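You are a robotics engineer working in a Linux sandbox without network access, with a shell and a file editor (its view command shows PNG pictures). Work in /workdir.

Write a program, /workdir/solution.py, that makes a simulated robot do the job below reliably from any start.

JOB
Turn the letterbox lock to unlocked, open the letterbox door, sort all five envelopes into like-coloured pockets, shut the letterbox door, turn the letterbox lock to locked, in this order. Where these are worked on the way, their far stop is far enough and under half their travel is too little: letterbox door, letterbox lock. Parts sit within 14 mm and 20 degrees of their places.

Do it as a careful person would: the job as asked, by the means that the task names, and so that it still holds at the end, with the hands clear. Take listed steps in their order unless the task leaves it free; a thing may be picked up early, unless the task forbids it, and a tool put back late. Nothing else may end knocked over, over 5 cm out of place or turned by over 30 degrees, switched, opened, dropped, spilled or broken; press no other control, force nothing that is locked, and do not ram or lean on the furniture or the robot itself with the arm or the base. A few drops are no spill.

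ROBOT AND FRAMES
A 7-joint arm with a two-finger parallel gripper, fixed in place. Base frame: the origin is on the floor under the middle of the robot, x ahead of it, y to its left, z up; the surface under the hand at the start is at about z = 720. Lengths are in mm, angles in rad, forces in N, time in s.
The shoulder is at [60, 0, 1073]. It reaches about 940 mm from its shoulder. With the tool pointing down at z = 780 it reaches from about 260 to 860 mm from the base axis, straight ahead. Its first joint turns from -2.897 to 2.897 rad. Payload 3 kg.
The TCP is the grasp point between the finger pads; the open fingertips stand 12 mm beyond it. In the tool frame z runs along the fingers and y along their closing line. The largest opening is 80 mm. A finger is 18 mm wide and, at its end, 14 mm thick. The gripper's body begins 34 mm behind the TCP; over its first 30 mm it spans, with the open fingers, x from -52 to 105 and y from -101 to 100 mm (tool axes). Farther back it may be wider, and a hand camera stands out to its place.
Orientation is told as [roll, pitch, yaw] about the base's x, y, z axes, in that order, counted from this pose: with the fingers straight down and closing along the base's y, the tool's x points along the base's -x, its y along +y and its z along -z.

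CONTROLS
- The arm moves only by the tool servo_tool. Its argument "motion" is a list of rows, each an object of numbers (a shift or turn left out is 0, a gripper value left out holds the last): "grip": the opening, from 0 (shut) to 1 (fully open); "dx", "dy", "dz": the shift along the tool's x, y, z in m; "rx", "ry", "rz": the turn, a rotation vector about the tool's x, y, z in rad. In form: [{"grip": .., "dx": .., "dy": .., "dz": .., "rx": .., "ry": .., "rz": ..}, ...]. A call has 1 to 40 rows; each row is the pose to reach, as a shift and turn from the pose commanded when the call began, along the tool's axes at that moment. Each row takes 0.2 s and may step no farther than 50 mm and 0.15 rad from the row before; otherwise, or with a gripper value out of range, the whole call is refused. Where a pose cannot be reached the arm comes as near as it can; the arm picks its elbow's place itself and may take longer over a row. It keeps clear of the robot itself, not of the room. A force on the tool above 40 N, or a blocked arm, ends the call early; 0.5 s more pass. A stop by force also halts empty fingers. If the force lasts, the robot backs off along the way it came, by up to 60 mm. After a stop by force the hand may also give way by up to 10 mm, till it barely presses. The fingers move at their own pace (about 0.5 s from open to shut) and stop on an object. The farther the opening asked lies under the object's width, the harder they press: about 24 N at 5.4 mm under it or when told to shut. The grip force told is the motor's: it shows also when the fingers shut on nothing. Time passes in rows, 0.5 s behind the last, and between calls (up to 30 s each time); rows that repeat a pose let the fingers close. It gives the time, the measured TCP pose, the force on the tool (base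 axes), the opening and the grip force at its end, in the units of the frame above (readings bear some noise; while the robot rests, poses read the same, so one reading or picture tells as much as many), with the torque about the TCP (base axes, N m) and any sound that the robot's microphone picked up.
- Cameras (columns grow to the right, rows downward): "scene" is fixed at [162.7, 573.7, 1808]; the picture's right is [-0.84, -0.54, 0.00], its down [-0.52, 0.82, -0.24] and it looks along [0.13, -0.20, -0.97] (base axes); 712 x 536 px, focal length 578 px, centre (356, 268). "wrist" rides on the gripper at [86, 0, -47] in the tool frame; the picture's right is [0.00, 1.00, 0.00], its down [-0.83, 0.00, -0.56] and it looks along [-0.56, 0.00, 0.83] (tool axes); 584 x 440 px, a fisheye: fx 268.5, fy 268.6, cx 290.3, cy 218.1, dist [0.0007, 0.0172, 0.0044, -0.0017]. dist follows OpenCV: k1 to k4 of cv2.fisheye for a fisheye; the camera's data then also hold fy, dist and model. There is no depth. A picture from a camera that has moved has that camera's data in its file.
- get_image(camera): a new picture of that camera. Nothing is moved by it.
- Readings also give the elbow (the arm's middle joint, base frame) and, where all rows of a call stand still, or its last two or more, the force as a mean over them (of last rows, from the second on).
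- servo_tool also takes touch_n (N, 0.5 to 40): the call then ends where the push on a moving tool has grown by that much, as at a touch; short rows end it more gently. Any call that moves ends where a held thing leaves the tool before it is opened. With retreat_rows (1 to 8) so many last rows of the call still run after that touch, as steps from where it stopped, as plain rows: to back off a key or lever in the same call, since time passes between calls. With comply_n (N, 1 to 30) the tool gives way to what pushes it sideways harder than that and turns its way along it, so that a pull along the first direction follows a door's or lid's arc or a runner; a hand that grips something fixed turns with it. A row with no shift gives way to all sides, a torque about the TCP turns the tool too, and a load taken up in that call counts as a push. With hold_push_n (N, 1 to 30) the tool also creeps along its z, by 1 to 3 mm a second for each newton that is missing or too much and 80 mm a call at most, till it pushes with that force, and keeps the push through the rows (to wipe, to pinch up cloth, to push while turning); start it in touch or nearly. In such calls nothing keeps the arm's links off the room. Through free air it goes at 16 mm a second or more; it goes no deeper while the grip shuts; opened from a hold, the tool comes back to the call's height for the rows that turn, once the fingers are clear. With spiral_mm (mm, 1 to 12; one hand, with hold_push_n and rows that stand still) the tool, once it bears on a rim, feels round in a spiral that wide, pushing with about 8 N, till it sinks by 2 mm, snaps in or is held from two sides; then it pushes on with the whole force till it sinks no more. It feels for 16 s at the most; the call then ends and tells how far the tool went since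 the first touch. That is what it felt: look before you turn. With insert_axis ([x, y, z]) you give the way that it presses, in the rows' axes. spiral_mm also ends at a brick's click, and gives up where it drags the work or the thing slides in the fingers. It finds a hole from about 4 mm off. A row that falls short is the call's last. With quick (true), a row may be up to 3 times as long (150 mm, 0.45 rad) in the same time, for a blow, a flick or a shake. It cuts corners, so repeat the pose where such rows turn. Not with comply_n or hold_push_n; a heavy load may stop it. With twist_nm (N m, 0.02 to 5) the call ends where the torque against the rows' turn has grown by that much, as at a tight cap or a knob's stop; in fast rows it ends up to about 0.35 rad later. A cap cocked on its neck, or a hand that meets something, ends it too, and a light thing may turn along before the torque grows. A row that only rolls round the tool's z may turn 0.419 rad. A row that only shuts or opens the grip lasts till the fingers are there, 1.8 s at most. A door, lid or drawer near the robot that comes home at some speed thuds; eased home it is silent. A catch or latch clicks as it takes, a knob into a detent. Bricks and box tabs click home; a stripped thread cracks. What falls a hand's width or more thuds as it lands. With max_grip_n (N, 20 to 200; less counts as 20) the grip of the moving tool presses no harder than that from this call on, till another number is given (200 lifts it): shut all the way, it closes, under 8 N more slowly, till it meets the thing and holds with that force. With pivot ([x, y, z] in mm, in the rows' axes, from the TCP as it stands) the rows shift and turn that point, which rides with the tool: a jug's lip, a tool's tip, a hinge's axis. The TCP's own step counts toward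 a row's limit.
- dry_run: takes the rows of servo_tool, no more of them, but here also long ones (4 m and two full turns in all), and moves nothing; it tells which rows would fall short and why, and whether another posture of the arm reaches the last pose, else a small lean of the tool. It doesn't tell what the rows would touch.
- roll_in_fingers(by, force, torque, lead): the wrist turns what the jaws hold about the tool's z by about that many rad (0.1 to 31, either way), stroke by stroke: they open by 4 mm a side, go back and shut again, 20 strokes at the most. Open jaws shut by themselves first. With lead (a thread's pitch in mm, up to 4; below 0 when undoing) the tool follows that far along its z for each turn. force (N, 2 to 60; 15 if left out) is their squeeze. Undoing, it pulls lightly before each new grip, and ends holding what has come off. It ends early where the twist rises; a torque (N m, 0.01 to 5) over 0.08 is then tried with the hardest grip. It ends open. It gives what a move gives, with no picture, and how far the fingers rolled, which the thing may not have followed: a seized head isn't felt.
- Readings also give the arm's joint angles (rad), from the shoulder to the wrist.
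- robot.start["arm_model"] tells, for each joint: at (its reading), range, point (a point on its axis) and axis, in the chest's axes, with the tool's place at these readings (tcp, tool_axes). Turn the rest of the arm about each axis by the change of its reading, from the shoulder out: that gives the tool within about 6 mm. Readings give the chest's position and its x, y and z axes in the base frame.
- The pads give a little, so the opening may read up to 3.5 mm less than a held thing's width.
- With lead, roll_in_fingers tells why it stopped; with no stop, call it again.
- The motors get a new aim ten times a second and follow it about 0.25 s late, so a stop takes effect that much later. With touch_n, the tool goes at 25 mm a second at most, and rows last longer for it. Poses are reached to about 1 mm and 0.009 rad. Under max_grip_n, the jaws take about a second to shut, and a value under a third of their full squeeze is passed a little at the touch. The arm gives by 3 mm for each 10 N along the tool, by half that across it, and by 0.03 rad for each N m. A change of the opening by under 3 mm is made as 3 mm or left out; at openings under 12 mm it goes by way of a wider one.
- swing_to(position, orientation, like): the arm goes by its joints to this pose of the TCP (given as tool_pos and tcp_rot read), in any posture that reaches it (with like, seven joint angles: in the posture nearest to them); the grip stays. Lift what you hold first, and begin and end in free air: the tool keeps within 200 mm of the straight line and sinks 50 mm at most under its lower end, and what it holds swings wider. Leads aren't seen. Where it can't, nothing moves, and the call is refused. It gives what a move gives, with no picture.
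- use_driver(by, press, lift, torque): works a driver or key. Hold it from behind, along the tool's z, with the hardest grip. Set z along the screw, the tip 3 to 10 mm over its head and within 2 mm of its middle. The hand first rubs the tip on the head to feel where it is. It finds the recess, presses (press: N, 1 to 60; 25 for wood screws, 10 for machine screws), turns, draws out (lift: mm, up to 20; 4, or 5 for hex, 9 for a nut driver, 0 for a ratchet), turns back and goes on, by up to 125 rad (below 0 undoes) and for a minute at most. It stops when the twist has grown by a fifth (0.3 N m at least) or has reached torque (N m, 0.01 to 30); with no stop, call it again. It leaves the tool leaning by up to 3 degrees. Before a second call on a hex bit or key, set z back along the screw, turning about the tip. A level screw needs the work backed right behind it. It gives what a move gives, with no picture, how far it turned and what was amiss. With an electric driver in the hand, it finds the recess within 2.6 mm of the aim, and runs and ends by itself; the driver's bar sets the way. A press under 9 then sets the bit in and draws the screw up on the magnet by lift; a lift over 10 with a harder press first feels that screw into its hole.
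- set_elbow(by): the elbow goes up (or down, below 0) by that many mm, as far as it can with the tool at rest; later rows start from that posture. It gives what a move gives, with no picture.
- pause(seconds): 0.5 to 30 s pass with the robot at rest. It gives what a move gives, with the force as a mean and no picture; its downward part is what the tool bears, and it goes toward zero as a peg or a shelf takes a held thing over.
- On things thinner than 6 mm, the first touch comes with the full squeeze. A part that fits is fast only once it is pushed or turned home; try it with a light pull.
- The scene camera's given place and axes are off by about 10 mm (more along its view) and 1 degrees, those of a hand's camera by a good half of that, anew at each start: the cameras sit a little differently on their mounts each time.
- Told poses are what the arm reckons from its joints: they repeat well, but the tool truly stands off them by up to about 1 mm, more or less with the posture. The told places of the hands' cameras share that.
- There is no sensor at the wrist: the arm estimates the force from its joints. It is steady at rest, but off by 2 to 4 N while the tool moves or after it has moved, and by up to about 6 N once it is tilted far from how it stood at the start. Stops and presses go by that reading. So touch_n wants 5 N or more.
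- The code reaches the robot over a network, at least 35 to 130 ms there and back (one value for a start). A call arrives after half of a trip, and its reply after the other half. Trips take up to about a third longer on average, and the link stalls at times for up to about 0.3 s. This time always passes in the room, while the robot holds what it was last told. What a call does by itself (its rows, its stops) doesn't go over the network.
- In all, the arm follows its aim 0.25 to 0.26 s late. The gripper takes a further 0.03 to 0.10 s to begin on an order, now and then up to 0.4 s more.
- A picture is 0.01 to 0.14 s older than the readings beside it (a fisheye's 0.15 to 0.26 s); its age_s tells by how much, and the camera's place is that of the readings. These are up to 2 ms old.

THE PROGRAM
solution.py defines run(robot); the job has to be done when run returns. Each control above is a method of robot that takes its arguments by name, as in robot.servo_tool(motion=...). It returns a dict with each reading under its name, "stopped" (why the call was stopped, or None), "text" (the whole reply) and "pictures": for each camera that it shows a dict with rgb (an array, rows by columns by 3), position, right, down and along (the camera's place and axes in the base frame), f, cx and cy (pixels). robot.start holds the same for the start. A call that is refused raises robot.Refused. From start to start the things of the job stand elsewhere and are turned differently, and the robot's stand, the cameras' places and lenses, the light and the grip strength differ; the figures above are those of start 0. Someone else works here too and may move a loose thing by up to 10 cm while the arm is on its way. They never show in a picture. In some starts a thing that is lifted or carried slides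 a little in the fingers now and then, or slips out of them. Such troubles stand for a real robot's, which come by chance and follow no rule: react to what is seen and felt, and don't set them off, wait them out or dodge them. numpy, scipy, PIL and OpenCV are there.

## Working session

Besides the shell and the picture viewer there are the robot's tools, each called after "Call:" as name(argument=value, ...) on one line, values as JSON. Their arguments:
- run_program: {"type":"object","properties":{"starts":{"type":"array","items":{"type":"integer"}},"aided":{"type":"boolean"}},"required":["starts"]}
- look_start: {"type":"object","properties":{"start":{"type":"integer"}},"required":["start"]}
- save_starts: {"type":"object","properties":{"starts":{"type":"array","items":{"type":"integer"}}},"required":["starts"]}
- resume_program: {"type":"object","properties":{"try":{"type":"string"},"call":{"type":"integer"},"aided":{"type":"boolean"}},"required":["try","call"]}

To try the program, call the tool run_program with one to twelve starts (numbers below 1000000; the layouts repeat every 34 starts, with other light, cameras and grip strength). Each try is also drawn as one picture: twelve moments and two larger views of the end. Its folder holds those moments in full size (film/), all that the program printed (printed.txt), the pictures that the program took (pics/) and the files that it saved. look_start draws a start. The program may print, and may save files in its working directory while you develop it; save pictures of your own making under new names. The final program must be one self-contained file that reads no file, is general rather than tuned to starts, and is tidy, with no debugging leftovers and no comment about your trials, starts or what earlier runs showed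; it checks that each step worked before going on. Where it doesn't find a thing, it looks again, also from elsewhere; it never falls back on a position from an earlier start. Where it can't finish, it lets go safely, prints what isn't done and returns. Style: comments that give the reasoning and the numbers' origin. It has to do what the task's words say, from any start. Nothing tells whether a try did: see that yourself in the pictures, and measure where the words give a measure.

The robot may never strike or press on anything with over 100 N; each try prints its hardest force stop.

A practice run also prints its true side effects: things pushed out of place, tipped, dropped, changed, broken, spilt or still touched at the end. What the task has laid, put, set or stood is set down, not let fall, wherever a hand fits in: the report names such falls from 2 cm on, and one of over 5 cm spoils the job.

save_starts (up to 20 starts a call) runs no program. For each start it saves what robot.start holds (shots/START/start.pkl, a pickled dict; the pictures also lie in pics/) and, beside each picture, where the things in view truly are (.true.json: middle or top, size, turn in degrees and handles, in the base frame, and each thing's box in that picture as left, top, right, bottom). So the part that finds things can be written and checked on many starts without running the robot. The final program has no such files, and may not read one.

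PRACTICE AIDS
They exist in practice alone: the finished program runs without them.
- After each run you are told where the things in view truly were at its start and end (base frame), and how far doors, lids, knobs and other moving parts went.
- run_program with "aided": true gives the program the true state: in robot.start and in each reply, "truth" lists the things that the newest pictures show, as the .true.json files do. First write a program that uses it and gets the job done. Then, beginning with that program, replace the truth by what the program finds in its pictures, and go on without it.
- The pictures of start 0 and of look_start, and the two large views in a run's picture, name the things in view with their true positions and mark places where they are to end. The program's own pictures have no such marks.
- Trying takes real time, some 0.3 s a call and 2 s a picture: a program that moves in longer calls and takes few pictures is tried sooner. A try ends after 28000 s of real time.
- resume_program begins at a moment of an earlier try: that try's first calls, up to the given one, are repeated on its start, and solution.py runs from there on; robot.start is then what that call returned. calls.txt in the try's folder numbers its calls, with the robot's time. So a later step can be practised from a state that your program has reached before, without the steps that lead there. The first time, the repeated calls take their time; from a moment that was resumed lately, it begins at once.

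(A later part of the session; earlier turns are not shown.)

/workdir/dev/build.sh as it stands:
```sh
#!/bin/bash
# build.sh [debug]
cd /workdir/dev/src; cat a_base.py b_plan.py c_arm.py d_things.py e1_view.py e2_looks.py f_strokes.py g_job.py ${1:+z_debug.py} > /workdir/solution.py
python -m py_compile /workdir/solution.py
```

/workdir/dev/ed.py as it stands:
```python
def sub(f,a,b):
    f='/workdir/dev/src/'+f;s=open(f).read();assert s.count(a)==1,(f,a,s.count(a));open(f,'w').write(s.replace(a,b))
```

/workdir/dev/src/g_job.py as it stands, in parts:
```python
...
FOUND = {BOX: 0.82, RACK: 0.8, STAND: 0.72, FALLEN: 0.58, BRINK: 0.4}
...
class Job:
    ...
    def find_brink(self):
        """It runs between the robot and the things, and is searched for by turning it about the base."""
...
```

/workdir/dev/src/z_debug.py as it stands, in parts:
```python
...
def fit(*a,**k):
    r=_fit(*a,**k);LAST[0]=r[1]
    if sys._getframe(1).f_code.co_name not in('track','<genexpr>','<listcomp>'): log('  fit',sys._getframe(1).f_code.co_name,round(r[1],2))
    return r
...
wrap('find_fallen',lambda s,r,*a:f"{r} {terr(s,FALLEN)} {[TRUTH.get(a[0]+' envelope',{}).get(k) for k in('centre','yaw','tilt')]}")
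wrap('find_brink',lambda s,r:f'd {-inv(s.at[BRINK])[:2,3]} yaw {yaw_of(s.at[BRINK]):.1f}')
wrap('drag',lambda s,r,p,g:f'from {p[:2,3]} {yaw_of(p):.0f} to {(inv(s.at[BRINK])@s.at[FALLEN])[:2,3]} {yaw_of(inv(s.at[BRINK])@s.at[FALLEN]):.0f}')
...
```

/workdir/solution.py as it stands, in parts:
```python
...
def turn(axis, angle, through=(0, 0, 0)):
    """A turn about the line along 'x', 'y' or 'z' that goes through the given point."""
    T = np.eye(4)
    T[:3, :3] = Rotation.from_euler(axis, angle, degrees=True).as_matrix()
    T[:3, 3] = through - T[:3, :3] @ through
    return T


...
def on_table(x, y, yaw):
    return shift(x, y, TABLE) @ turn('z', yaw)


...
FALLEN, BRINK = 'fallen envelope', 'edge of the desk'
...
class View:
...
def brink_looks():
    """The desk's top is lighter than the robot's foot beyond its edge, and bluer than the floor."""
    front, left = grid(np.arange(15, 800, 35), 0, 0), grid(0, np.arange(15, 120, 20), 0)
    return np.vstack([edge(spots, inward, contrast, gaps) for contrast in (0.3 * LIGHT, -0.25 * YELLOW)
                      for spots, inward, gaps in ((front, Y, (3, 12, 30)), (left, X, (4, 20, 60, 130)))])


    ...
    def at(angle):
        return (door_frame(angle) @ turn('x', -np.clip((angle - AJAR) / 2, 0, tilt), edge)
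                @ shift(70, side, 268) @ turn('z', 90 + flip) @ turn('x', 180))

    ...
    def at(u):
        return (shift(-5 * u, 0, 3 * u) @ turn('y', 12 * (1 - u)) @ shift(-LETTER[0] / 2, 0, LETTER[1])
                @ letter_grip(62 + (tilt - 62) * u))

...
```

```bash
cd /workdir/dev; sed -n 1,330p src/g_job.py
```

```text
# ------------------------------------------------------------------ the job

# Where to look from: for the desk azimuth, pitch and roll, for the letterbox a pose of the hand.
DESK_VIEWS = ((50, 72, 0), (10, 78, 0), (30, 90, 0), (70, 72, 0), (-20, 78, 0), (35, 62, 0))
BRINK_VIEWS = ((35, 80, 180), (5, 80, 180))
FRONT_VIEWS = (((10, -170, 245), 0, 52, 0), ((70, -165, 245), 25, 52, 0), ((20, -220, 290), 5, 52, 0))
# The calibration needs the door seen with the wrist turned every way.
DOOR_VIEWS = (((90, -150, 240), 35, 52, 0), ((20, -170, 250), -20, 45, -75), ((0, -140, 230), 0, 50, -40),
              ((-90, -150, 240), -35, 52, 0), ((0, -140, 230), 0, 50, 40), ((-20, -170, 250), 20, 45, 75),
              ((0, -200, 270), 0, 38, 180))
# The part of the desk that the arm can work on, as a middle and a spread for fit.
WITHIN_REACH = on_table(550, 300, 0), (350, 550, 0, 0, 0, 180)
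# Ratings that count as a find: above what chance gives in a search of the whole desk, or nearby.
# A plain oblong is easily mistaken from afar, so a fallen envelope has to pass both.
FOUND = {BOX: 0.82, RACK: 0.8, STAND: 0.72, FALLEN: 0.58, BRINK: 0.4}
SEEN = {BOX: 0.49, RACK: 0.29, STAND: 0.31, FALLEN: 0.62}
# Ways to hold an envelope over the rack, in the order of liking: for the letter the hand's tilt
# from upright, for a card how far from the middle of its top edge it is gripped.
LETTER_TILTS = (20, 0, 35, 48)
CARD_GRIPS = [edge_grip(along, GRIP_DEPTH, 0) for along in (0, -45, 45, -85, 85)]


class Job:
    def __init__(self, robot):
        self.robot, self.arm = robot, Arm(robot)
        self.mount = np.eye(4)           # from the wrist camera's told pose to its true one
        self.at = {}                     # the frames of the letterbox, the rack and the stand
        self.door, self.key, self.key_out = 0.0, LOCKED, 0.0
        self.letter = LETTER_AT_BACK     # in the letterbox's frame
        self.untaken = list(POCKETS)     # envelopes that are still in the stand or the letterbox
        self.in_rack = []
        self.side = None                 # the way that the envelopes are to lean in the rack
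        self.held = None                 # the hand in the frame of the held envelope's top edge
        self.fallen = None               # the colour of the envelope that is looked for on the desk

    # -------------------------------------------------------------- getting about

    def obstacles(self, *worked):
        """With things to be worked on named, the hand or its fingers may come close to those."""
        def near(name, part):
            return part if name in worked else NONE

        box, rack, stand = self.at[BOX], self.at[RACK], self.at[STAND]
        # On the way the hand stays above the small things on the desk.
        out = [all_below(TABLE, FINGERS) if worked else all_below(TABLE + 50)]
        if BRINK in worked:    # the desk, the handles of its drawers, and the robot's pedestal
            out = [block(self.at[BRINK], (-2000, 0, -TABLE), (2000, 2000, 0)),
                   block(self.at[BRINK], (-2000, -20, -TABLE), (2000, 0, -70)), block(shift(), *PEDESTAL)]
        out += [block(box, (-108, -50, 0), (108, 50, BOX_TOP), near(BOX, FLANGE)),
                block(rack, (-128, -86, 0), (128, 86, 10), near(RACK, FINGERS)),
                block(stand, *STAND_BLOCK, near(STAND, FINGERS))]
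        if 'door' not in worked:    # its leaf, the hood behind its slot, and its lock
            out += [block(box @ door_frame(self.door), low, high, near(BOX, FLANGE))
                    for low, high in (((-92, -50, 14), (92, -39, 278)), ((-92, -50, 245), (92, -24, 278)),
                                      ((47, -74, 100), (71, -20, 155)))]
        for colour, y, rim in zip(POCKETS, POCKET_Y.values(), POCKET_RIM.values()):
            out.append(block(rack, (-124, y - 10, 0), (124, y + 10, rim), near(RACK, FINGERS)))
            if colour in self.in_rack:
                # From wall to wall of its pocket, an envelope leans by 11 degrees.
                leaning = rack @ pocket_middle(colour) @ turn('x', -11 * self.side)
                top = size_of(colour)[1] - POCKET_DEPTH / 2
                out.append(block(leaning, (-115, -4, 0), (115, 4, top), near(RACK, FINGERS)))
        for colour in self.untaken:
            if colour in SLOTS:
                card = stand @ card_in_slot(colour)
                out.append(block(card, (-111, -3, -CARD[1]), (111, 3, 0), near(STAND, FINGERS)))
            else:
                letter = box @ self.letter
                out.append(block(letter, (-LETTER[1], -LETTER[0], -2), (0, 0, 2), near(BOX, FLANGE)))
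        return out

    def enter(self, name, strokes, *worked, enough=3.5):
        """Goes to the start of the best of these strokes, given in a thing's frame; gives its index."""
        paths = [self.at[name] @ np.array(stroke) for stroke in strokes]
        _, i, q = self.arm.choose(paths, self.obstacles(*worked), enough)
        if q is None:
            raise Trouble('the %s is out of reach' % name)
        self.arm.travel(q, self.obstacles())
        return i

    def move(self, name, poses, step, **options):
        return self.arm.move(self.at[name] @ np.array(poses), step, **options)

    # -------------------------------------------------------------- looking

    def look(self):
        """The arm follows 0.26 s late and a picture is up to 0.26 s old, hence the pause."""
        self.arm.reply = self.robot.pause(seconds=0.7)
        view = View(self.robot.get_image(camera='wrist')['pictures']['wrist'], self.arm.joints)
        view.pose = self.arm.error @ view.told @ self.mount
        return view

    def looks(self, name):
        if name == BOX:
            return door_front_looks() if self.door < 60 else open_box_looks()
        if name == STAND:
            return stand_looks([c for c in SLOTS if c in self.untaken])
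        return rack_looks() if name == RACK else fallen_looks(self.fallen)

    def desk_views(self, places, obstacles):
        for azimuth, pitch, roll in places:
            pose = turn('z', azimuth - 90) @ hand((0, 400, 1200), 0, pitch, roll)
            q = self.arm.choose([[pose]], obstacles, 0)[2]
            if q is not None:
                self.arm.travel(q, obstacles)
                yield self.look()

    def survey(self):
        """Finds the three things anywhere on the desk, from above the tallest of them."""
        arm = self.arm
        arm.move([raised(arm.pose, max(0, TABLE + BOX_TOP + 140 - arm.pose[2, 3]))])
        best = dict.fromkeys((BOX, RACK, STAND), 0)
        missing = list(best)
        for n, view in enumerate(self.desk_views(DESK_VIEWS, [all_below(TABLE + BOX_TOP + 18)])):
            for name in best:
                frame, rating = fit([view], self.looks(name)[0], *WITHIN_REACH, 150000)
                if rating > best[name]:
                    self.at[name], best[name] = frame, rating
            missing = [name for name in best if best[name] < FOUND[name]]
            if n and not missing:
                return
        raise Trouble('not found: the ' + ', the '.join(missing))

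    def calibrate(self):
        """The camera is told to within 8 mm only, and the strokes on the letterbox need 2."""
        arm = self.arm
        arm.grip(80)
        views = []
        for pose in FRONT_VIEWS[:1] + DOOR_VIEWS:
            q = arm.choose([[self.at[BOX] @ hand(*pose)]], self.obstacles(), 0)[2]
            if q is not None:
                arm.travel(q, self.obstacles())
                views.append(self.look())
                if len(views) == 1:
                    self.at[BOX] = fit(views, self.looks(BOX)[0], self.at[BOX], MOVED, 30000)[0]
        self.mount, arm.offsets, box, misfit = calibration(views, self.at[BOX])
        for view in views:
            view.pose = arm_error(view.joints, arm.offsets)[0] @ view.told @ self.mount
        self.at[BOX], rating = fit(views, self.looks(BOX)[1], box, (25, 0, 4, 0, 0, 0), 1000)
        if misfit > 0.5 or rating < SEEN[BOX]:
            raise Trouble('the pictures of the letterbox door disagree')

    def find_things(self):
        self.survey()
        self.calibrate()
        self.locate(RACK)
        self.locate(STAND)

    def measure(self, name, *views):
        """Corrects a thing's frame by these pictures; gives by how much its ends have moved."""
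        was = self.at[name]
        by_panel = name == BOX and self.door < 60
        expected = was @ door_frame(self.door) if by_panel else was
        if name == FALLEN:    # the bare stand is much like the letter in size and colour
            views[0].blank(block(self.at[STAND], *STAND_BLOCK))
        frame, rating = track(views, self.looks(name), expected, 3 if name == BOX else 0)
        if name == FALLEN:    # it may lie as high as the stand, or lean on something
            frame, rating = fit(views, self.looks(name)[1], raised(frame, STAND_TOP / 2),
                                (30, 30, 20, 20, 20, 6), 30000)
            frame = on_table(*frame[:2, 3], yaw_of(frame))
        if rating < SEEN[name]:
            raise Trouble('the %s is not seen' % name)
        if by_panel:
            # With the hinge where it was, a panel at another angle is the door's doing, not the box's.
            angle = yaw_of(inv(frame) @ was)
            if np.linalg.norm(carry(frame, HINGE) - carry(was, HINGE)) < 8 and abs(angle - self.door) > 3:
                self.door = max(angle, 0.0)
            frame = frame @ door_frame(-self.door)
        self.at[name] = frame
        ends = grid((-110, 110), 0, 0)
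        return np.linalg.norm(carry(frame, ends) - carry(was, ends), axis=1).max()

    def confirm(self, name, *views):
        """The last look before a stroke. A thing that has been moved needs a new plan."""
        if self.measure(name, *views) > 15:
            raise Trouble('the %s has been moved' % name)

    def views_of(self, name):
        """Measures a thing from one place after another, and yields the pictures that show it."""
        if name == BOX:
            places = [[door_frame(self.door * (self.door < 60)) @ hand(*pose)] for pose in FRONT_VIEWS]
        else:
            height = 380 if len(self.arm.load) else 280
            places = [[turn('z', yaw + flip) @ hand((0, -back, height), 0, pitch, 0)
                       for pitch, back in ((90, 30), (75, 80), (60, 130)) for flip in (0, 180)]
                      for yaw in (90, 0, 50)]
        if not len(self.arm.load):
            self.arm.grip(80)    # open fingers hide least
        for poses in places:
            q = self.arm.choose([[self.at[name] @ T] for T in poses], self.obstacles(), 3.6)[2]
            if q is not None:
                self.arm.travel(q, self.obstacles())
                view = self.look()
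                with suppress(Trouble):
                    self.measure(name, view)
                    yield view

    def locate(self, name):
        for view in self.views_of(name):
            return view
        raise Trouble('the %s is not seen' % name)

    # -------------------------------------------------------------- key and door

    def see_key(self):
        """From in front of the key: measures the door by its panel, and the key's angle."""
        self.arm.grip(80)
        view = self.look()
        self.confirm(BOX, view)
        home = self.at[BOX] @ door_frame(self.door) @ shift(*KEY)
        key, rating = fit([view], key_looks(), home @ turn('y', 45), (3, 2, 3, 0, 70, 0))
        # It can only be drawn at 'locked', and then hangs about 11 mm out of the lock.
        drawn, better = fit([view], key_looks(), home @ shift(0, -11, -2), (5, 3, 3, 0, 12, 0))
        if max(rating, better) < 0.6:
            raise Trouble('the key is not seen in its place')
        normal = (inv(home) @ key)[:3, 2]
        self.key, self.key_out = np.degrees(np.arctan2(normal[0], normal[2])), 0.0
        if better > rating + 0.01:
            self.key, self.key_out = LOCKED, -(inv(home) @ drawn)[1, 3]

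    def work_key(self, stroke):
        self.arm.grip(24)
        self.move(BOX, stroke[:2], 8)
        self.arm.grip(0)
        if not 3 < self.arm.opening < 9:    # the bow is 6 thick, and the pads give a little
            raise Trouble('the fingers did not get the key by its faces')
        self.move(BOX, stroke[2:-1], 5)
        self.arm.grip(24)
        self.move(BOX, stroke[-1:], 8)

    def set_lock(self, target):
        """In one stroke or, where the wrist runs out of travel, in two."""
        for _ in range(5):
            self.locate(BOX)
            if abs(self.key - target) < 6:
                return
            if self.door > 0:
                self.swing_door(0)
            ends = (target, 45) if abs(target - self.key) > 70 else (target,)
            options = [(slant, end) for end in ends for slant in SLANTS]
            strokes = [key_stroke(slant, self.key, end) for slant, end in options]
            slant, end = options[self.enter(BOX, strokes, BOX, enough=3.3)]
            self.see_key()
            self.work_key(key_stroke(slant, self.key, end, self.key_out))
            self.see_key()
        raise Trouble('the key stays at %.0f degrees' % self.key)

    def open_door(self):
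        if self.door < AJAR - 10:
            strokes = [pull_stroke(slant, self.door, self.key) for slant in SLANTS]
            slant = SLANTS[self.enter(BOX, strokes, BOX, enough=3.3)]
            self.see_key()
            self.work_key(pull_stroke(slant, self.door, self.key))
            self.door = AJAR
            self.see_key()
            if self.door < AJAR - 10:
                raise Trouble('the door did not follow the key')
        self.swing_door(DOOR_STOP)

    def see_open_door(self):
        """By its back, which tells the angle to within 4 degrees."""
        for view in self.views_of(BOX):
            square = self.at[BOX] @ door_frame(90)
            door, rating = fit([view], door_back_looks(), square, (0, 0, 0, 0, 0, 28), 300, HINGE)
            if rating > 0.55:
                angle = yaw_of(inv(door) @ self.at[BOX])
                self.door = DOOR_STOP if angle > DOOR_STOP - 5 else angle
                return
        raise Trouble('the open door is not seen')

    def swing_door(self, target):
        """Pushes the door to one of its stops, aiming a degree past it, and sees that it is there."""
        if self.door > 60:
            self.locate(BOX)
        for _ in range(3):
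            end = target + np.sign(target - self.door)
            strokes = [push_stroke(self.door, end, flip, tilt)
                       for tilt in (0, 10, 20, 30, 40) for flip in (0, 180)]
            self.arm.grip(0)
            stroke = strokes[self.enter(BOX, strokes, BOX, 'door')]
            if self.move(BOX, stroke[:2], 12, touch_n=12):
                raise Trouble('the fingers came down on something')
            self.move(BOX, stroke[2:-4], 8)
            self.move(BOX, stroke[-4:-1], 3)    # eased home
            self.move(BOX, stroke[-1:], 20)
            self.door = target
            self.see_open_door() if target else self.locate(BOX)
            if self.door == target:
                return
        raise Trouble('the door stays at %.0f degrees' % self.door)

    # -------------------------------------------------------------- taking the envelopes

    def check_hold(self, colour):
        """The letter is so thin that the pads' give can hide it from the reading of the opening."""
        looks = line(grid((0, 10), 0, (18, 24, 30)), 12 * Y, 0.6 * COLOURS[colour])
        arm = self.arm
        if arm.opening < 0.1 and fit([self.look()], looks, arm.pose, (0, 3, 0, 6, 0, 0), 200)[1] < 0.7:
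            arm.load = ()
            raise Trouble('it is not in the fingers')

    def see_card(self, colour, views):
        """Measures how a card leans in its slot."""
        card, rating = fit(views, card_looks(colour), self.at[STAND] @ card_in_slot(colour),
                           (3, 0, 0, 16, 0, 1), 1000, (0, 0, CARD_PIVOT - CARD_TOP))
        if rating < 0.39:
            raise Missing('the %s one is not seen in its slot' % colour)
        return card

    def part_cards(self, colour, views):
        """A card that has tipped back against the one behind it leaves no gap for a finger."""
        for pair in zip(SLOTS, SLOTS[1:]):
            if colour in pair and set(pair) <= set(self.untaken):
                behind, card = (inv(self.at[STAND]) @ self.see_card(c, views) for c in pair)
                if card[1, 3] - behind[1, 3] < 25:
                    self.arm.grip(0)
                    self.enter(STAND, [tipping_stroke(card)], STAND)
                    self.move(STAND, tipping_stroke(card), 6)
                    raise Trouble('the %s and the %s one lean together' % pair)

    def take_card(self, colour):
        arm = self.arm
        overview = self.locate(STAND)

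        def strokes(card, held):
            return [draw_stroke(card @ turn('z', flip), held) for flip in (0, 180)]

        # By the middle of its top edge, unless the arm reaches the slot or the pocket badly so.
```

```bash
cd /workdir/dev; sed -n 330,708p src/g_job.py
```

```text
        # By the middle of its top edge, unless the arm reaches the slot or the pocket badly so.
        best, held = 0, None
        for grip in CARD_GRIPS:
            draws = strokes(self.at[STAND] @ card_in_slot(colour), grip)
            merit = min(arm.choose(draws, self.obstacles(STAND), 3.6)[0], self.best_way_in(colour, [grip])[0])
            merit -= abs(grip[0, 3]) / 200
            if merit > best:
                best, held = merit, grip
            if merit > 2.6:
                break
        if held is None:
            raise Trouble('its slot or its pocket is out of reach')
        arm.grip(15)    # leaves 8 mm to this card and as much to the next ones
        which = self.enter(STAND, strokes(card_in_slot(colour), held), STAND, enough=9)
        views = [overview, self.look()]
        self.confirm(STAND, *views)
        self.part_cards(colour, views)
        stroke = strokes(self.see_card(colour, views), held)[which]
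        arm.move(stroke[:2], 20)
        for pose, opening in zip(stroke[2:4], (8, 0)):
            if arm.move([pose], 5, touch_n=10):
                raise Trouble('the fingers came down on something')
            arm.grip(opening)
        self.check_hold(colour)
        arm.move(stroke[4:6], 5)
        arm.move(stroke[6:], 20)
        self.check_hold(colour)
        self.untaken.remove(colour)
        self.held, arm.load = held, envelope_outline(CARD, held)

    def see_letter(self, *views):
        """Measures the letter in the box; gives whether it is tipped."""
        middle = (-LETTER[1] / 2, -LETTER[0] / 2, 0)
        fits = [fit(views, letter_looks(), self.at[BOX] @ T, spread, 6000, middle) for T, spread in (
            (LETTER_AT_BACK, (45, 5, 10, 5, 8, 4)), (LETTER_TIPPED, (12, 5, 10, 6, 8, 4)))]
        letter, rating = max(fits, key=lambda found: found[1])
        if rating < 0.5:
            raise Missing('it is not seen standing in the letterbox')
        self.letter = inv(self.at[BOX]) @ letter
        return letter is fits[1][0]

    def take_letter(self):
        arm = self.arm
        views = [self.locate(BOX)]
        if not self.see_letter(*views):
            parts = hook_stroke()
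            self.enter(BOX, [[T for poses, _ in parts for T in poses]], BOX)
            self.confirm(BOX, views[0], self.look())
            self.letter = LETTER_TIPPED
            for poses, step in parts:
                self.move(BOX, poses, step)
            views = [self.look(), self.locate(BOX)]
            if not self.see_letter(*views):
                raise Trouble('it has fallen back')
        ends = ((80, -140, 130), (120, -135, 150), (60, -140, 60))
        strokes = [sum(pinch_stroke(self.letter, end), []) for end in ends]
        end = ends[self.enter(BOX, strokes, BOX, enough=3.3)]
        if not self.see_letter(*views, self.look()):
            raise Trouble('it has fallen back')
        way_in, way_out = pinch_stroke(self.letter, end)
        arm.grip(64)    # any wider, and the outer finger meets the door
        self.move(BOX, way_in[:2], 10)
        self.move(BOX, way_in[2:], 4)
        arm.grip(14)
        arm.grip(0)
        self.move(BOX, way_out[:5], 6)
        self.move(BOX, way_out[5:], 15)
        self.check_hold('brown')
        self.untaken.remove('brown')
        self.held = None
        arm.load = envelope_outline(LETTER, letter_grip(62))

    def steepen_grip(self):
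        """Held as it comes out of the box, the letter would bring the hand down on the rack."""
        arm = self.arm
        load, arm.load = arm.load, ()
        try:
            tilt = LETTER_TILTS[self.best_way_in('brown', [letter_grip(t) for t in LETTER_TILTS])[1] or 0]
            # The corner rests between two slots of the empty stand, which gives the wrist room.
            strokes = [turn('z', yaw) @ shift(30, 0, STAND_TOP) @ np.array(steepening_stroke(tilt))
                       for yaw in (20, 160, -20, -160, 50, 130, -50, -130)]
            _, i, q = arm.choose([self.at[STAND] @ s for s in strokes], self.obstacles('desk'), 3.6)
        finally:
            arm.load = load
        if q is None:
            raise Trouble('the stand is out of reach')
        arm.travel(q, self.obstacles())
        self.confirm(STAND, self.look())
        stroke = strokes[i]
        self.move(STAND, [stroke[0], raised(stroke[1], 25)], 15)
        self.move(STAND, stroke[1:-1], 5)
        self.held, arm.load = letter_grip(tilt), envelope_outline(LETTER, letter_grip(tilt))
        self.move(STAND, stroke[-1:], 12)

    # -------------------------------------------------------------- into the rack

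    def best_way_in(self, colour, grips):
        """The merit, the grip's index and the last arguments of pocket_stroke that suit the arm best."""
        best = (0, None, None)
        for short in (0, 16, 32):
            leans = (7, 10, 12.5) if colour in SLOTS or self.side < 0 else (-7, -10, 7, 12.5)
            ways = [(flip, self.side * lean, short) for lean in leans for flip in (0, 180)]
            for n, held in enumerate(grips):
                strokes = [self.at[RACK] @ np.array(pocket_stroke(colour, held, *way)) for way in ways]
                merit, i, _ = self.arm.choose(strokes, self.obstacles(RACK), 3.4)
                if merit - short / 40 > best[0]:
                    best = (merit - short / 40, n, ways[i])
                if merit > 3.4:
                    break
            if best[0] > 2.2:
                break
        return best

    def choose_side(self):
        """The cards all lean the same way: the one that leaves most room at the rack's two ends, and
        for the arm when it reaches into the letterbox."""
        merits, hook = {}, self.at[BOX] @ np.array([T for poses, _ in hook_stroke() for T in poses])
        for self.side in (-1, 1):
            self.in_rack, self.untaken = list(SLOTS), ['brown']
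            worst = min(self.best_way_in('brown', [letter_grip(t) for t in LETTER_TILTS])[0],
                        self.arm.choose([hook], self.obstacles(BOX), 0)[0] + 0.5)
            for colour, self.in_rack in (('red', []), ('teal', POCKETS[1:-1])):
                worst = min(worst, self.best_way_in(colour, CARD_GRIPS)[0])
            merits[self.side] = worst
            if worst > 3.2:
                break
        self.in_rack, self.untaken, self.side = [], list(POCKETS), max(merits, key=merits.get)

    def place(self, colour):
        arm = self.arm
        for measured in (False, True):
            way = self.best_way_in(colour, [self.held])[2]
            if way is None:
                raise Trouble('its pocket is out of reach')
            stroke = pocket_stroke(colour, self.held, *way)
            self.enter(RACK, [stroke], RACK)
            # The envelopes hide much of the rack from here: enough is seen to tell that it is still
            # in its place, but a new place is measured from higher up.
            rack = self.at[RACK]
            if measured or apart(track([self.look()], self.looks(RACK), rack)[0], rack)[0] < 6:
                break
            self.locate(RACK)
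        self.check_hold(colour)
        self.in_rack.append(colour)    # from here on it falls into its pocket even if it slips
        # If it catches on an end of the pocket, it has slid in the fingers: try it either way along.
        for along in (0, -7, 7, -14):
            poses = self.at[RACK] @ shift(along * np.cos(np.radians(way[0]))) @ np.array(stroke)
            arm.move(poses[1:2], 15)
            if not arm.move(poses[2:-2], 4, touch_n=10):
                arm.move(poses[-2:-1], 4, touch_n=8)    # it is past the rim: a touch now is the floor
                break
            self.lift(45)
        else:
            self.lift(45)
            self.in_rack.remove(colour)
            self.locate(RACK)
            raise Trouble('it does not go into its pocket')
        arm.load = ()
        arm.grip(10)    # no wider, or the fingers push the envelopes beside it
        arm.move([drawn_back(arm.pose, 45)], 8)
        arm.move(poses[-1:], 25)

    def in_pocket(self, colour):
        """Seen from above, a far top corner of a sorted envelope stands out past its pocket's end."""
        length, height = size_of(colour)
        top = height - POCKET_DEPTH / 2
        # The red card may lean across the letter's pocket, so brown is told by a hue that red lacks.
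        contrast = 0.6 * COLOURS[colour] if colour in SLOTS else 0.25 * YELLOW - 0.05 * RED
        for view in self.views_of(RACK):
            middle = self.at[RACK] @ pocket_middle(colour)
            for end in (-1, 1):
                corner = grid(end * (length / 2 - np.arange(3, 16, 4)), 0, (top - 2, top - 6))
                looks = line(corner, 8 * Y, contrast)
                far = end * (inv(middle) @ view.pose)[0, 3] < 30
                if far and fit([view], looks, middle, (5, 0, 0, 15, 0, 0), 400)[1] > 0.55:
                    return True
        return False

    def deliver(self, colour):
        """Goes on from wherever an earlier attempt has left this envelope."""
        if colour in self.untaken:
            self.take_card(colour) if colour in SLOTS else self.take_letter()
        if len(self.arm.load):
            if self.held is None:
                self.steepen_grip()
            self.place(colour)
        if colour not in self.in_rack:
            raise Missing('it was lost on the way')
        if not self.in_pocket(colour):
            raise Missing('it is not seen in its pocket')

    def sort(self, colour):
        if self.side is None:
            self.choose_side()
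        try:
            self.deliver(colour)
        except Missing:
            if not self.find_fallen(colour):
                raise
            self.pick_up(colour)
            self.deliver(colour)

    # -------------------------------------------------------------- an envelope that has fallen

    def bare_views(self, places, *known):
        """Pictures of the desk without the things whose places are known."""
        for view in self.desk_views(places, self.obstacles()):
            for thing in (*self.obstacles()[1:], *known):
                view.blank(thing)
            yield view

    def find_fallen(self, colour):
        """Gives whether this envelope is seen lying on the desk, from afar and then from near by."""
        self.fallen = colour
        with suppress(Trouble):    # if the envelope hides the stand, that is taken to be where it was
            self.locate(STAND)
        for view in self.bare_views(BRINK_VIEWS + DESK_VIEWS):
            self.at[FALLEN], rating = fit([view], self.looks(FALLEN)[0], on_table(450, 250, 0),
                                          (450, 600, 0, 0, 0, 90), 150000)
            if rating > FOUND[FALLEN] and next(self.views_of(FALLEN), None):
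                self.untaken = [c for c in self.untaken if c != colour]
                self.in_rack = [c for c in self.in_rack if c != colour]
                return True
        return False

    def find_brink(self):
        """It runs between the robot and the things, and is searched for by turning it about the base."""
        for view in self.bare_views(BRINK_VIEWS, block(self.at[FALLEN], (-125, -70, 0), (125, 70, 2))):
            self.at[BRINK], rating = fit([view], brink_looks(), turn('z', -60) @ on_table(-450, 380, 0),
                                         (300, 300, 0, 0, 0, 45), 100000, (450, -380, 0))
            if rating > FOUND[BRINK]:
                return
        raise Trouble('the %s is not seen' % BRINK)

    def best_lift(self, place, grips):
        """The grip, stroke and posture to take the fallen envelope with from this place, if any."""
        ways = [(held, self.at[BRINK] @ np.array(stroke))
                for held in grips for stroke in lifting_strokes(self.fallen, place, held)]
        merit, i, q = self.arm.choose([stroke for _, stroke in ways], self.obstacles(BRINK), 2.8)
        return (*ways[i], q) if merit > 2.2 else None

    def places_for_fallen(self, start, grips):
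        """Where to slide it to: the nearest places on the desk's edge that it can be lifted from,
        and failing those the roomiest ones round about. It may slide off a thing, but not into one."""
        brink = self.at[BRINK]
        things = self.obstacles()[1:] + [block(brink, *ODDMENTS)]
        x, y = np.array(size_of(self.fallen)) / 2 - 8

        def gaps(place):
            rim = carry(brink @ place, outline(-x, x, -y, y) + 5 * Z)
            return np.array([distance_to(thing, rim) for thing in things])

        def free(goal):
            over = np.array([(gaps(T) < 0).sum(1) for T in [start] + subdivide([start, goal], 15, 8)])
            return not over[-1].any() and (over <= np.minimum.accumulate(over) * 1.3).all()

        # With its middle 22 mm short of the edge, it does not tip over it. One that lies on a thing
        # is not taken there in one go: it may slip under the fingers as it comes down.
        spots = range(90, 1100, 40) if gaps(start).min() > 0 else ()
        on_brink = [shift(along, 22) @ turn('z', yaw) for along in spots for yaw in range(0, 360, 30)]
        for goal in sorted(on_brink, key=lambda T: np.dot(apart(start, T), (1, 2))):
            if free(goal) and self.best_lift(goal, grips):
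                yield goal
        round_about = [shift(*by) @ start for by in grid(*[np.arange(-180, 181, 30)] * 2, 0)]
        for goal in sorted(round_about, key=lambda T: -gaps(T).min()):
            if goal[:2, 3].min() > 60 and gaps(goal).min() > gaps(start).min() and free(goal):
                yield goal

    def drag(self, start, grips):
        """Slides it to the first such place that the arm can reach, and sees where it has got to."""
        arm, brink = self.arm, self.at[BRINK]
        # A small thing under it would be dragged along if it bore the press. So one that reaches in
        # among those is pressed on its farthest corner, 12 mm in, with the fingers shut.
        corners = grid((-1, 1), (-1, 1), 0) * (*np.array(size_of(self.fallen)) / 2 - 12, 0)
        gaps = distance_to(block(shift(), *ODDMENTS), carry(start, corners) + 5 * Z)
        corner = corners[gaps.argmax()] if gaps.min() < 0 else None
        for goal in self.places_for_fallen(start, grips):
            strokes = [brink @ dragging_stroke(start, goal, corner, yaw) for yaw in range(0, 360, 45)]
            _, i, q = arm.choose(strokes, self.obstacles(STAND) + [block(brink, *STAMP)], 3.6)
            if q is not None and (inv(brink) @ strokes[i][2])[1, 3] > 25:    # the fingers end on the desk
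                break
        else:
            raise Trouble('it has fallen where it can not be slid to the %s' % BRINK)
        _, begin, end, _ = strokes[i]
        arm.grip(30 if corner is None else 0)
        arm.travel(q, self.obstacles())
        arm.move([raised(begin, -4)], 4, touch_n=7)
        with suppress(Trouble):    # if it has been leaning on something, the fingers end off their plan
            arm.move([end], 6, hold_push_n=7)
        arm.halted()    # the hand has crept along its z to keep up the push
        arm.move([raised(arm.pose, 130)], 12)
        self.at[FALLEN] = brink @ goal
        self.locate(FALLEN)

    def pick_up(self, colour):
        """It is too thin to be gripped off the desk, so it is first slid part way over the edge."""
        arm = self.arm
        self.find_brink()
        # By a corner, since that is what sticks out; only such grips as will do at the rack.
        end = size_of(colour)[0] / 2
        grips = [edge_grip(end - 20, GRIP_DEPTH, 0), edge_grip(end - 12, 14, -20),
                 edge_grip(12 - end, 14, 20)]
        grips = [held for held in grips if self.best_way_in(colour, [held])[0] > 1]
        for _ in range(5):
            place = inv(self.at[BRINK]) @ self.at[FALLEN]
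            if place[:2, 3].min() < 0:
                raise Trouble('it is not on the desk')
            way = self.best_lift(place, grips)
            if way:
                break
            self.drag(place, grips)
        else:
            raise Trouble('it has fallen and does not follow the fingers')
        held, stroke, q = way
        arm.grip(44)
        arm.travel(q, self.obstacles())
        if arm.move(stroke[1:3], 10, touch_n=12):
            raise Trouble('the fingers came down on something')
        arm.grip(0)
        arm.move(stroke[3:], 10)
        self.check_hold(colour)
        self.held, arm.load = held, envelope_outline(size_of(colour), held)

    # -------------------------------------------------------------- when a step fails

    def lift(self, by):
        """Takes the held envelope up in its own plane, which is square to the tool's y."""
        normal = self.arm.pose[:3, 1]
        self.arm.move([shift(*by * (Z - normal[2] * normal)) @ self.arm.pose], 8)

    def back_off(self):
        """Gets the hand out into free air, the way its fingers point."""
        arm = self.arm
        if not len(arm.load) and arm.opening < 20:
            arm.grip(arm.opening + 12)
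        for _ in range(3):
            if len(self.at) < 3 or clearance(arm.joints, self.obstacles(), arm.load)[0, 1:-2].min() > 20:
                return
            self.lift(45) if len(arm.load) else arm.move([drawn_back(arm.pose, 45)], 8)

    def put_down(self):
        """Lowers an envelope that can't be sorted till it touches, and only then lets go."""
        arm = self.arm
        if len(arm.load):
            arm.move([raised(arm.pose, TABLE - carry(arm.pose, arm.load)[:, 2].min())], 5, touch_n=6)
            arm.load = ()
            arm.grip(20)
            arm.move([drawn_back(arm.pose, 60)], 8)

    def attempt(self, step, *arguments):
        """Gives None once the step has worked, or else what went wrong the last time."""
        for _ in range(4):
            try:
                return step(*arguments)
            except (Trouble, self.robot.Refused) as trouble:
                reason = str(trouble)
            with suppress(Trouble, self.robot.Refused):
                self.back_off()
        with suppress(Trouble, self.robot.Refused):
            self.put_down()
        return reason


def run(robot):
    job = Job(robot)
    # The pockets are filled from the low side up, so that each envelope leans over ones already in.
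    # The letter is last, because it needs the empty stand to be turned on.
    steps = [('find the things', job.find_things), ('unlock the letterbox', job.set_lock, UNLOCKED),
             ('open the door', job.open_door)]
    steps += [('sort the %s envelope' % colour, job.sort, colour) for colour in POCKETS[1:] + POCKETS[:1]]
    steps += [('shut the door', job.swing_door, 0), ('lock the letterbox', job.set_lock, LOCKED)]
    for n, (what, step, *arguments) in enumerate(steps):
        reason = job.attempt(step, *arguments)
        if reason:
            print('Not done: %s (%s).' % (what, reason))
            # One envelope gone astray holds up nothing else, unless it is still in the door's way.
            if step != job.sort or arguments == ['brown'] and 'brown' in job.untaken:
                print('Not begun: %s.' % (', '.join(later[0] for later in steps[n + 1:]) or 'nothing'))
                return
```

```bash
cd /workdir/dev; cat > /tmp/fix.py <<'EOF'
from ed import sub
sub('g_job.py', """            self.at[BRINK], rating = fit([view], brink_looks(), turn('z', -60) @ on_table(-450, 380, 0),
                                         (300, 300, 0, 0, 0, 45), 100000, (450, -380, 0))
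            if rating > FOUND[BRINK]:
                return
""", """            brink, rating = fit([view], brink_looks(), turn('z', -60) @ on_table(-450, 380, 0),
                                (300, 300, 0, 0, 0, 45), 100000, (450, -380, 0))
            if rating > FOUND[BRINK]:
                return brink
""")
sub('g_job.py', """        self.find_brink()
""", """        if BRINK not in self.at:    # the desk stays put, and an envelope slid over its edge hides that
            self.at[BRINK] = self.find_brink()
""")
EOF
PYTHONPATH=. python /tmp/fix.py
sed -i "s|wrap('find_brink',lambda s,r:f'd {-inv(s.at\[BRINK\])\[:2,3\]} yaw {yaw_of(s.at\[BRINK\]):.1f}')|wrap('find_brink',lambda s,r:f'd {-inv(r)[:2,3]} yaw {yaw_of(r):.1f}')|" src/z_debug.py; grep -n find_brink src/z_debug.py
./build.sh; wc -l ../solution.py; grep -n -i "truth\|pickle\|open(\|\blog\b\|debug\|\.save\|imwrite\|trial\|start [0-9]" ../solution.py; awk 'length>110' ../solution.py | wc -l; python -m pyflakes ../solution.py 2>&1 | head; grep -n "print(" ../solution.py
```

```text
72:wrap('find_brink',lambda s,r:f'd {-inv(r)[:2,3]} yaw {yaw_of(r):.1f}')
1696 ../solution.py
521:        r, g, b = np.log(cv2.GaussianBlur(self.rgb, (0, 0), 0.6) + 8).transpose(2, 0, 1)
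0
python3.13: No module named pyflakes
1692:            print('Not done: %s (%s).' % (what, reason))
1695:                print('Not begun: %s.' % (', '.join(later[0] for later in steps[n + 1:]) or 'nothing'))
```

```bash
cd /workdir/dev; cat src/a_base.py src/c_arm.py src/d_things.py
```

```text
"""Unlock and open the letterbox, sort five envelopes by colour, shut and lock it again.

Lengths are in mm. Angles are in degrees, but for the arm's joints (rad). A pose is a 4 x 4
matrix. Each thing has a frame of its own on the table top, in which its measures are given.
"""
from contextlib import suppress

import cv2
import numpy as np
from scipy.optimize import least_squares
from scipy.spatial.transform import Rotation

TABLE = 720.0


class Trouble(Exception):
    """A step did not work out."""


class Missing(Trouble):
    """An envelope is not where it should be."""


# ------------------------------------------------------------------ poses

def shift(x=0.0, y=0.0, z=0.0):
    T = np.eye(4)
    T[:3, 3] = x, y, z
    return T


def turn(axis, angle, through=(0, 0, 0)):
    """A turn about the line along 'x', 'y' or 'z' that goes through the given point."""
    T = np.eye(4)
    T[:3, :3] = Rotation.from_euler(axis, angle, degrees=True).as_matrix()
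    T[:3, 3] = through - T[:3, :3] @ through
    return T


def twist(v):
    """The pose for a shift v[:3] and a rotation vector v[3:6] in degrees; also for many rows."""
    v = np.array(v, float)
    T = np.zeros(v.shape[:-1] + (4, 4))
    T[..., :3, :3] = Rotation.from_rotvec(v[..., 3:6], degrees=True).as_matrix()
    T[..., :3, 3], T[..., 3, 3] = v[..., :3], 1
    return T


def on_table(x, y, yaw):
    return shift(x, y, TABLE) @ turn('z', yaw)


def yaw_of(T):
    return np.degrees(np.arctan2(T[1, 0], T[0, 0]))


def inv(T):
    return np.linalg.inv(T)


def carry(T, points):
    return np.asarray(points, float) @ T[:3, :3].T + T[:3, 3]


def apart(A, B):
    """Distance and angle between two poses."""
    angle = Rotation.from_matrix(A[:3, :3].T @ B[:3, :3]).magnitude()
    return np.linalg.norm(A[:3, 3] - B[:3, 3]), np.degrees(angle)


def between(A, B, t):
    spin = Rotation.from_matrix(A[:3, :3].T @ B[:3, :3]).as_rotvec(degrees=True)
    T = A @ twist([0, 0, 0, *(spin * t)])
    T[:3, 3] += (B[:3, 3] - A[:3, 3]) * t
    return T


def subdivide(poses, step, angle):
    """The poses after the first, with as many between them as keep each step this small."""
    out = []
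    for A, B in zip(poses, poses[1:]):
        d, a = apart(A, B)
        n = max(1, int(np.ceil(max(d / step, a / angle))))
        out += [between(A, B, (i + 1) / n) for i in range(n)]
    return out


def hand(position, yaw, pitch, roll):
    """A tool pose. With all angles 0 the fingers point along +y with the camera below them;
    yaw turns them to the left, pitch lowers them, and roll turns about them."""
    level = turn('x', -90) @ turn('z', 90)
    return shift(*position) @ turn('z', yaw) @ turn('x', -pitch) @ level @ turn('z', roll)


def drawn_back(T, by):
    return T @ shift(z=-by)


def raised(T, by):
    return shift(z=by) @ T


# ------------------------------------------------------------------ driving the arm

TOOL_AT_REST = np.diag([-1.0, 1, -1])    # the tool's axes when tcp_rot reads zero


class Arm:
    """Drives the arm in true poses, that is with the offsets of its joints allowed for."""

    def __init__(self, robot):
        self.robot = robot
        self.reply = robot.start
        self.offsets = np.zeros(7)
        self.ordered = self.told    # the pose last commanded: servo rows count from there
        self.load = ()              # outline of what the fingers hold, in the tool's frame
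        self.rng = np.random.default_rng(0)

    @property
    def joints(self):
        return np.array(self.reply['joint angles'])

    @property
    def opening(self):
        return self.reply['opening']

    @property
    def told(self):
        T = shift(*self.reply['tool_pos'])
        T[:3, :3] = Rotation.from_euler('xyz', self.reply['tcp_rot']).as_matrix() @ TOOL_AT_REST
        return T

    @property
    def error(self):
        return arm_error(self.joints, self.offsets)[0]

    @property
    def pose(self):
        return self.error @ self.ordered

    def move(self, poses, step=25, **options):
        """Runs straight from pose to pose at step mm a row. Gives True if a touch that was asked
        for with touch_n ended the move; any other stop or shortfall is trouble."""
        todo = subdivide([self.pose] + list(poses), step, min(7.5, 0.5 * step + 0.5))
        for first in range(0, len(todo), 40):
            q, rows = self.joints[None], []
            for T in todo[first:first + 40]:
                q = np.vstack([solve_joints(T, q, 5, 0)[0], q])[:1]    # about where the joints will be
                goal = inv(arm_error(q, self.offsets)[0]) @ T
                D = inv(self.ordered) @ goal
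                values = [*D[:3, 3] / 1000, *Rotation.from_matrix(D[:3, :3]).as_rotvec()]
                rows.append(dict(zip(('dx', 'dy', 'dz', 'rx', 'ry', 'rz'), map(float, values))))
            self.reply = self.robot.servo_tool(motion=rows, **options)
            distance, angle = apart(goal, self.told)
            if self.reply['stopped'] or distance > 6 or angle > 3:
                if self.halted() and 'touch_n' in options:
                    return True
                raise Trouble('the arm stopped short: %s' % (self.reply['stopped'] or 'out of reach'))
            self.ordered = goal
        return False

    def halted(self):
        """Takes stock after a call that did not get there. Gives the robot's reason, if any."""
        self.ordered = self.told
        if 'left the tool' in (self.reply['stopped'] or ''):
            self.load = ()
            raise Trouble('it slipped out of the fingers')
        return self.reply['stopped']

    def grip(self, opening):
        self.reply = self.robot.servo_tool(motion=[{'grip': opening / 80}] * 4)
        if self.reply['stopped']:
            raise Trouble('the fingers stopped short: %s' % self.halted())

    def travel(self, goal, obstacles):
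        """Goes to a posture. swing_to picks its own way, so it is given short hops."""
        for attempt in range(6):
            last = self.joints
            hops = []
            for via in find_route(last, goal, obstacles, self.load, self.rng, direct=attempt < 2):
                hops += list(np.linspace(last, via, int(np.abs(via - last).max() / 0.6) + 2)[1:])
                last = via
            if all(self.swing(q) for q in hops):
                return
        raise Trouble('the arm does not take the posture asked for')

    def swing(self, q):
        """Gives whether the arm got into this posture."""
        T = link_frames(q)[0, HAND]
        angles = Rotation.from_matrix(T[:3, :3] @ TOOL_AT_REST).as_euler('xyz')
        try:
            self.reply = self.robot.swing_to(position=T[:3, 3].tolist(), orientation=angles.tolist(),
                                             like=q.tolist())
        except self.robot.Refused:
            return False
        if self.reply['stopped']:
            raise Trouble('the arm stopped short: %s' % self.halted())
        self.ordered = T if apart(T, self.told)[0] < 4 else self.told
        return np.abs(q - self.joints).max() < 0.3

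    def choose(self, paths, obstacles, enough):
        """Of paths that would all do, given in the order of liking, the best one's merit and
        index and the posture to start it in (None if the arm can run none of them)."""
        best = (0, None, None)
        for i, path in enumerate(paths):
            merit, q = best_posture(path, obstacles, self.joints, self.load)
            if merit - 0.03 * i > best[0]:
                best = (merit - 0.03 * i, i, q)
            if merit > enough:
                break
        return best


# ------------------------------------------------------------------ the things
# Their measures are taken from calibrated pictures of the wrist camera.

# Letterbox: x to the right, y inward, z up from the middle of its foot. It stands loose and is
# so light that a push of 2 N slides it, so every stroke on it has to follow its parts exactly.
BOX, RACK, STAND = 'letterbox', 'rack', 'stand'
BOX_TOP = 292.0
HINGE = (-86.0, -44.7, 0.0)
DOOR_STOP = 112.0
PANEL_Y = -47.0                # the door's painted panel
KEY = (59.3, -62.0, 143.0)     # middle of the key's bow, a disc of 23 x 6
LOCKED, UNLOCKED = 0.0, 90.0   # the bow lies level, or stands upright
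KEY_PLAY = 13.0                # the key winds up this far before the lock follows it
LETTER = (230.0, 120.0)        # the brown envelope in it; it stands on a short edge

# Rack: x along the pockets, y from the lowest pocket to the highest.
POCKETS = ('brown', 'red', 'purple', 'orange', 'teal')
POCKET_Y = dict(zip(POCKETS, -54.0 + 32 * np.arange(5)))
POCKET_RIM = dict(zip(POCKETS, 72.0 + 10 * np.arange(5)))
POCKET_LENGTH, POCKET_WIDTH, POCKET_DEPTH = 238.0, 14.0, 60.0    # inside

# Stand: x along its slots, y the way the envelopes in them lean. These four are stiff: "cards".
SLOTS = ('purple', 'teal', 'red', 'orange')
SLOT_Y = dict(zip(SLOTS, -48.0 + 32 * np.arange(4)))
STAND_TOP = 36.0
STAND_BLOCK = (-118, -58, 0), (118, 58, STAND_TOP)
CARD = (220.0, 110.0)
CARD_PIVOT, CARD_TOP, CARD_LEAN = 21.0, 116.0, 5.0    # they lean about the slot's middle

# An envelope that has fallen on the desk: x along its length, from its middle.
# The desk's near edge: x along it from its left end, y inward.
FALLEN, BRINK = 'fallen envelope', 'edge of the desk'
ODDMENTS = (830, 250, 0), (2000, 2000, 60)    # its part with the stamp, ink pad and scale: kept out of
STAMP = (835, 272, 0), (905, 342, 80)         # tall enough to meet the gripper's body


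def size_of(colour):
    return CARD if colour in SLOTS else LETTER


def door_frame(angle):
    """Takes a point of the shut door to where it is with the door this far open."""
    return turn('z', -angle, HINGE)


def pocket_middle(colour):
    return shift(0, POCKET_Y[colour], POCKET_RIM[colour] - POCKET_DEPTH / 2)


def card_in_slot(colour):
    """The middle of a card's top edge in the stand's frame."""
    return shift(0, SLOT_Y[colour], CARD_PIVOT) @ turn('x', -CARD_LEAN) @ shift(z=CARD_TOP - CARD_PIVOT)


def letter_frame(corner, slew, lean):
    """The letter in the box by its top right corner: x along its top edge, y up its length, z out
    of its front. Slew brings its right edge forward, lean its top."""
    return shift(*corner) @ turn('z', -slew) @ turn('x', 90 + lean)


# It leans on the back wall. Pulled forward from the far left, it comes to rest across the corner
# by the hinge, with its top right corner out of the box.
LETTER_AT_BACK = letter_frame((68, 47, 220), 0, -20)
LETTER_TIPPED = letter_frame((-2, -92, 222), 32, 18)


def outline(x0, x1, y0, y1, step=25):
    corners = np.array([(x0, y0, 0), (x1, y0, 0), (x1, y1, 0), (x0, y1, 0)], float)
    return np.vstack([np.linspace(a, b, int(np.linalg.norm(b - a) / step) + 1, endpoint=False)
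                      for a, b in zip(corners, np.roll(corners, -1, 0))])
```

```bash
cd /workdir/dev; cp ../solution.py solution_u5.py; rm -rf src_old15; cp -r src src_old15; md5sum ../solution.py solution_u5.py
```

```text
73bf62b45ec102e7da2037b671c9b52a  ../solution.py
73bf62b45ec102e7da2037b671c9b52a  solution_u5.py
```

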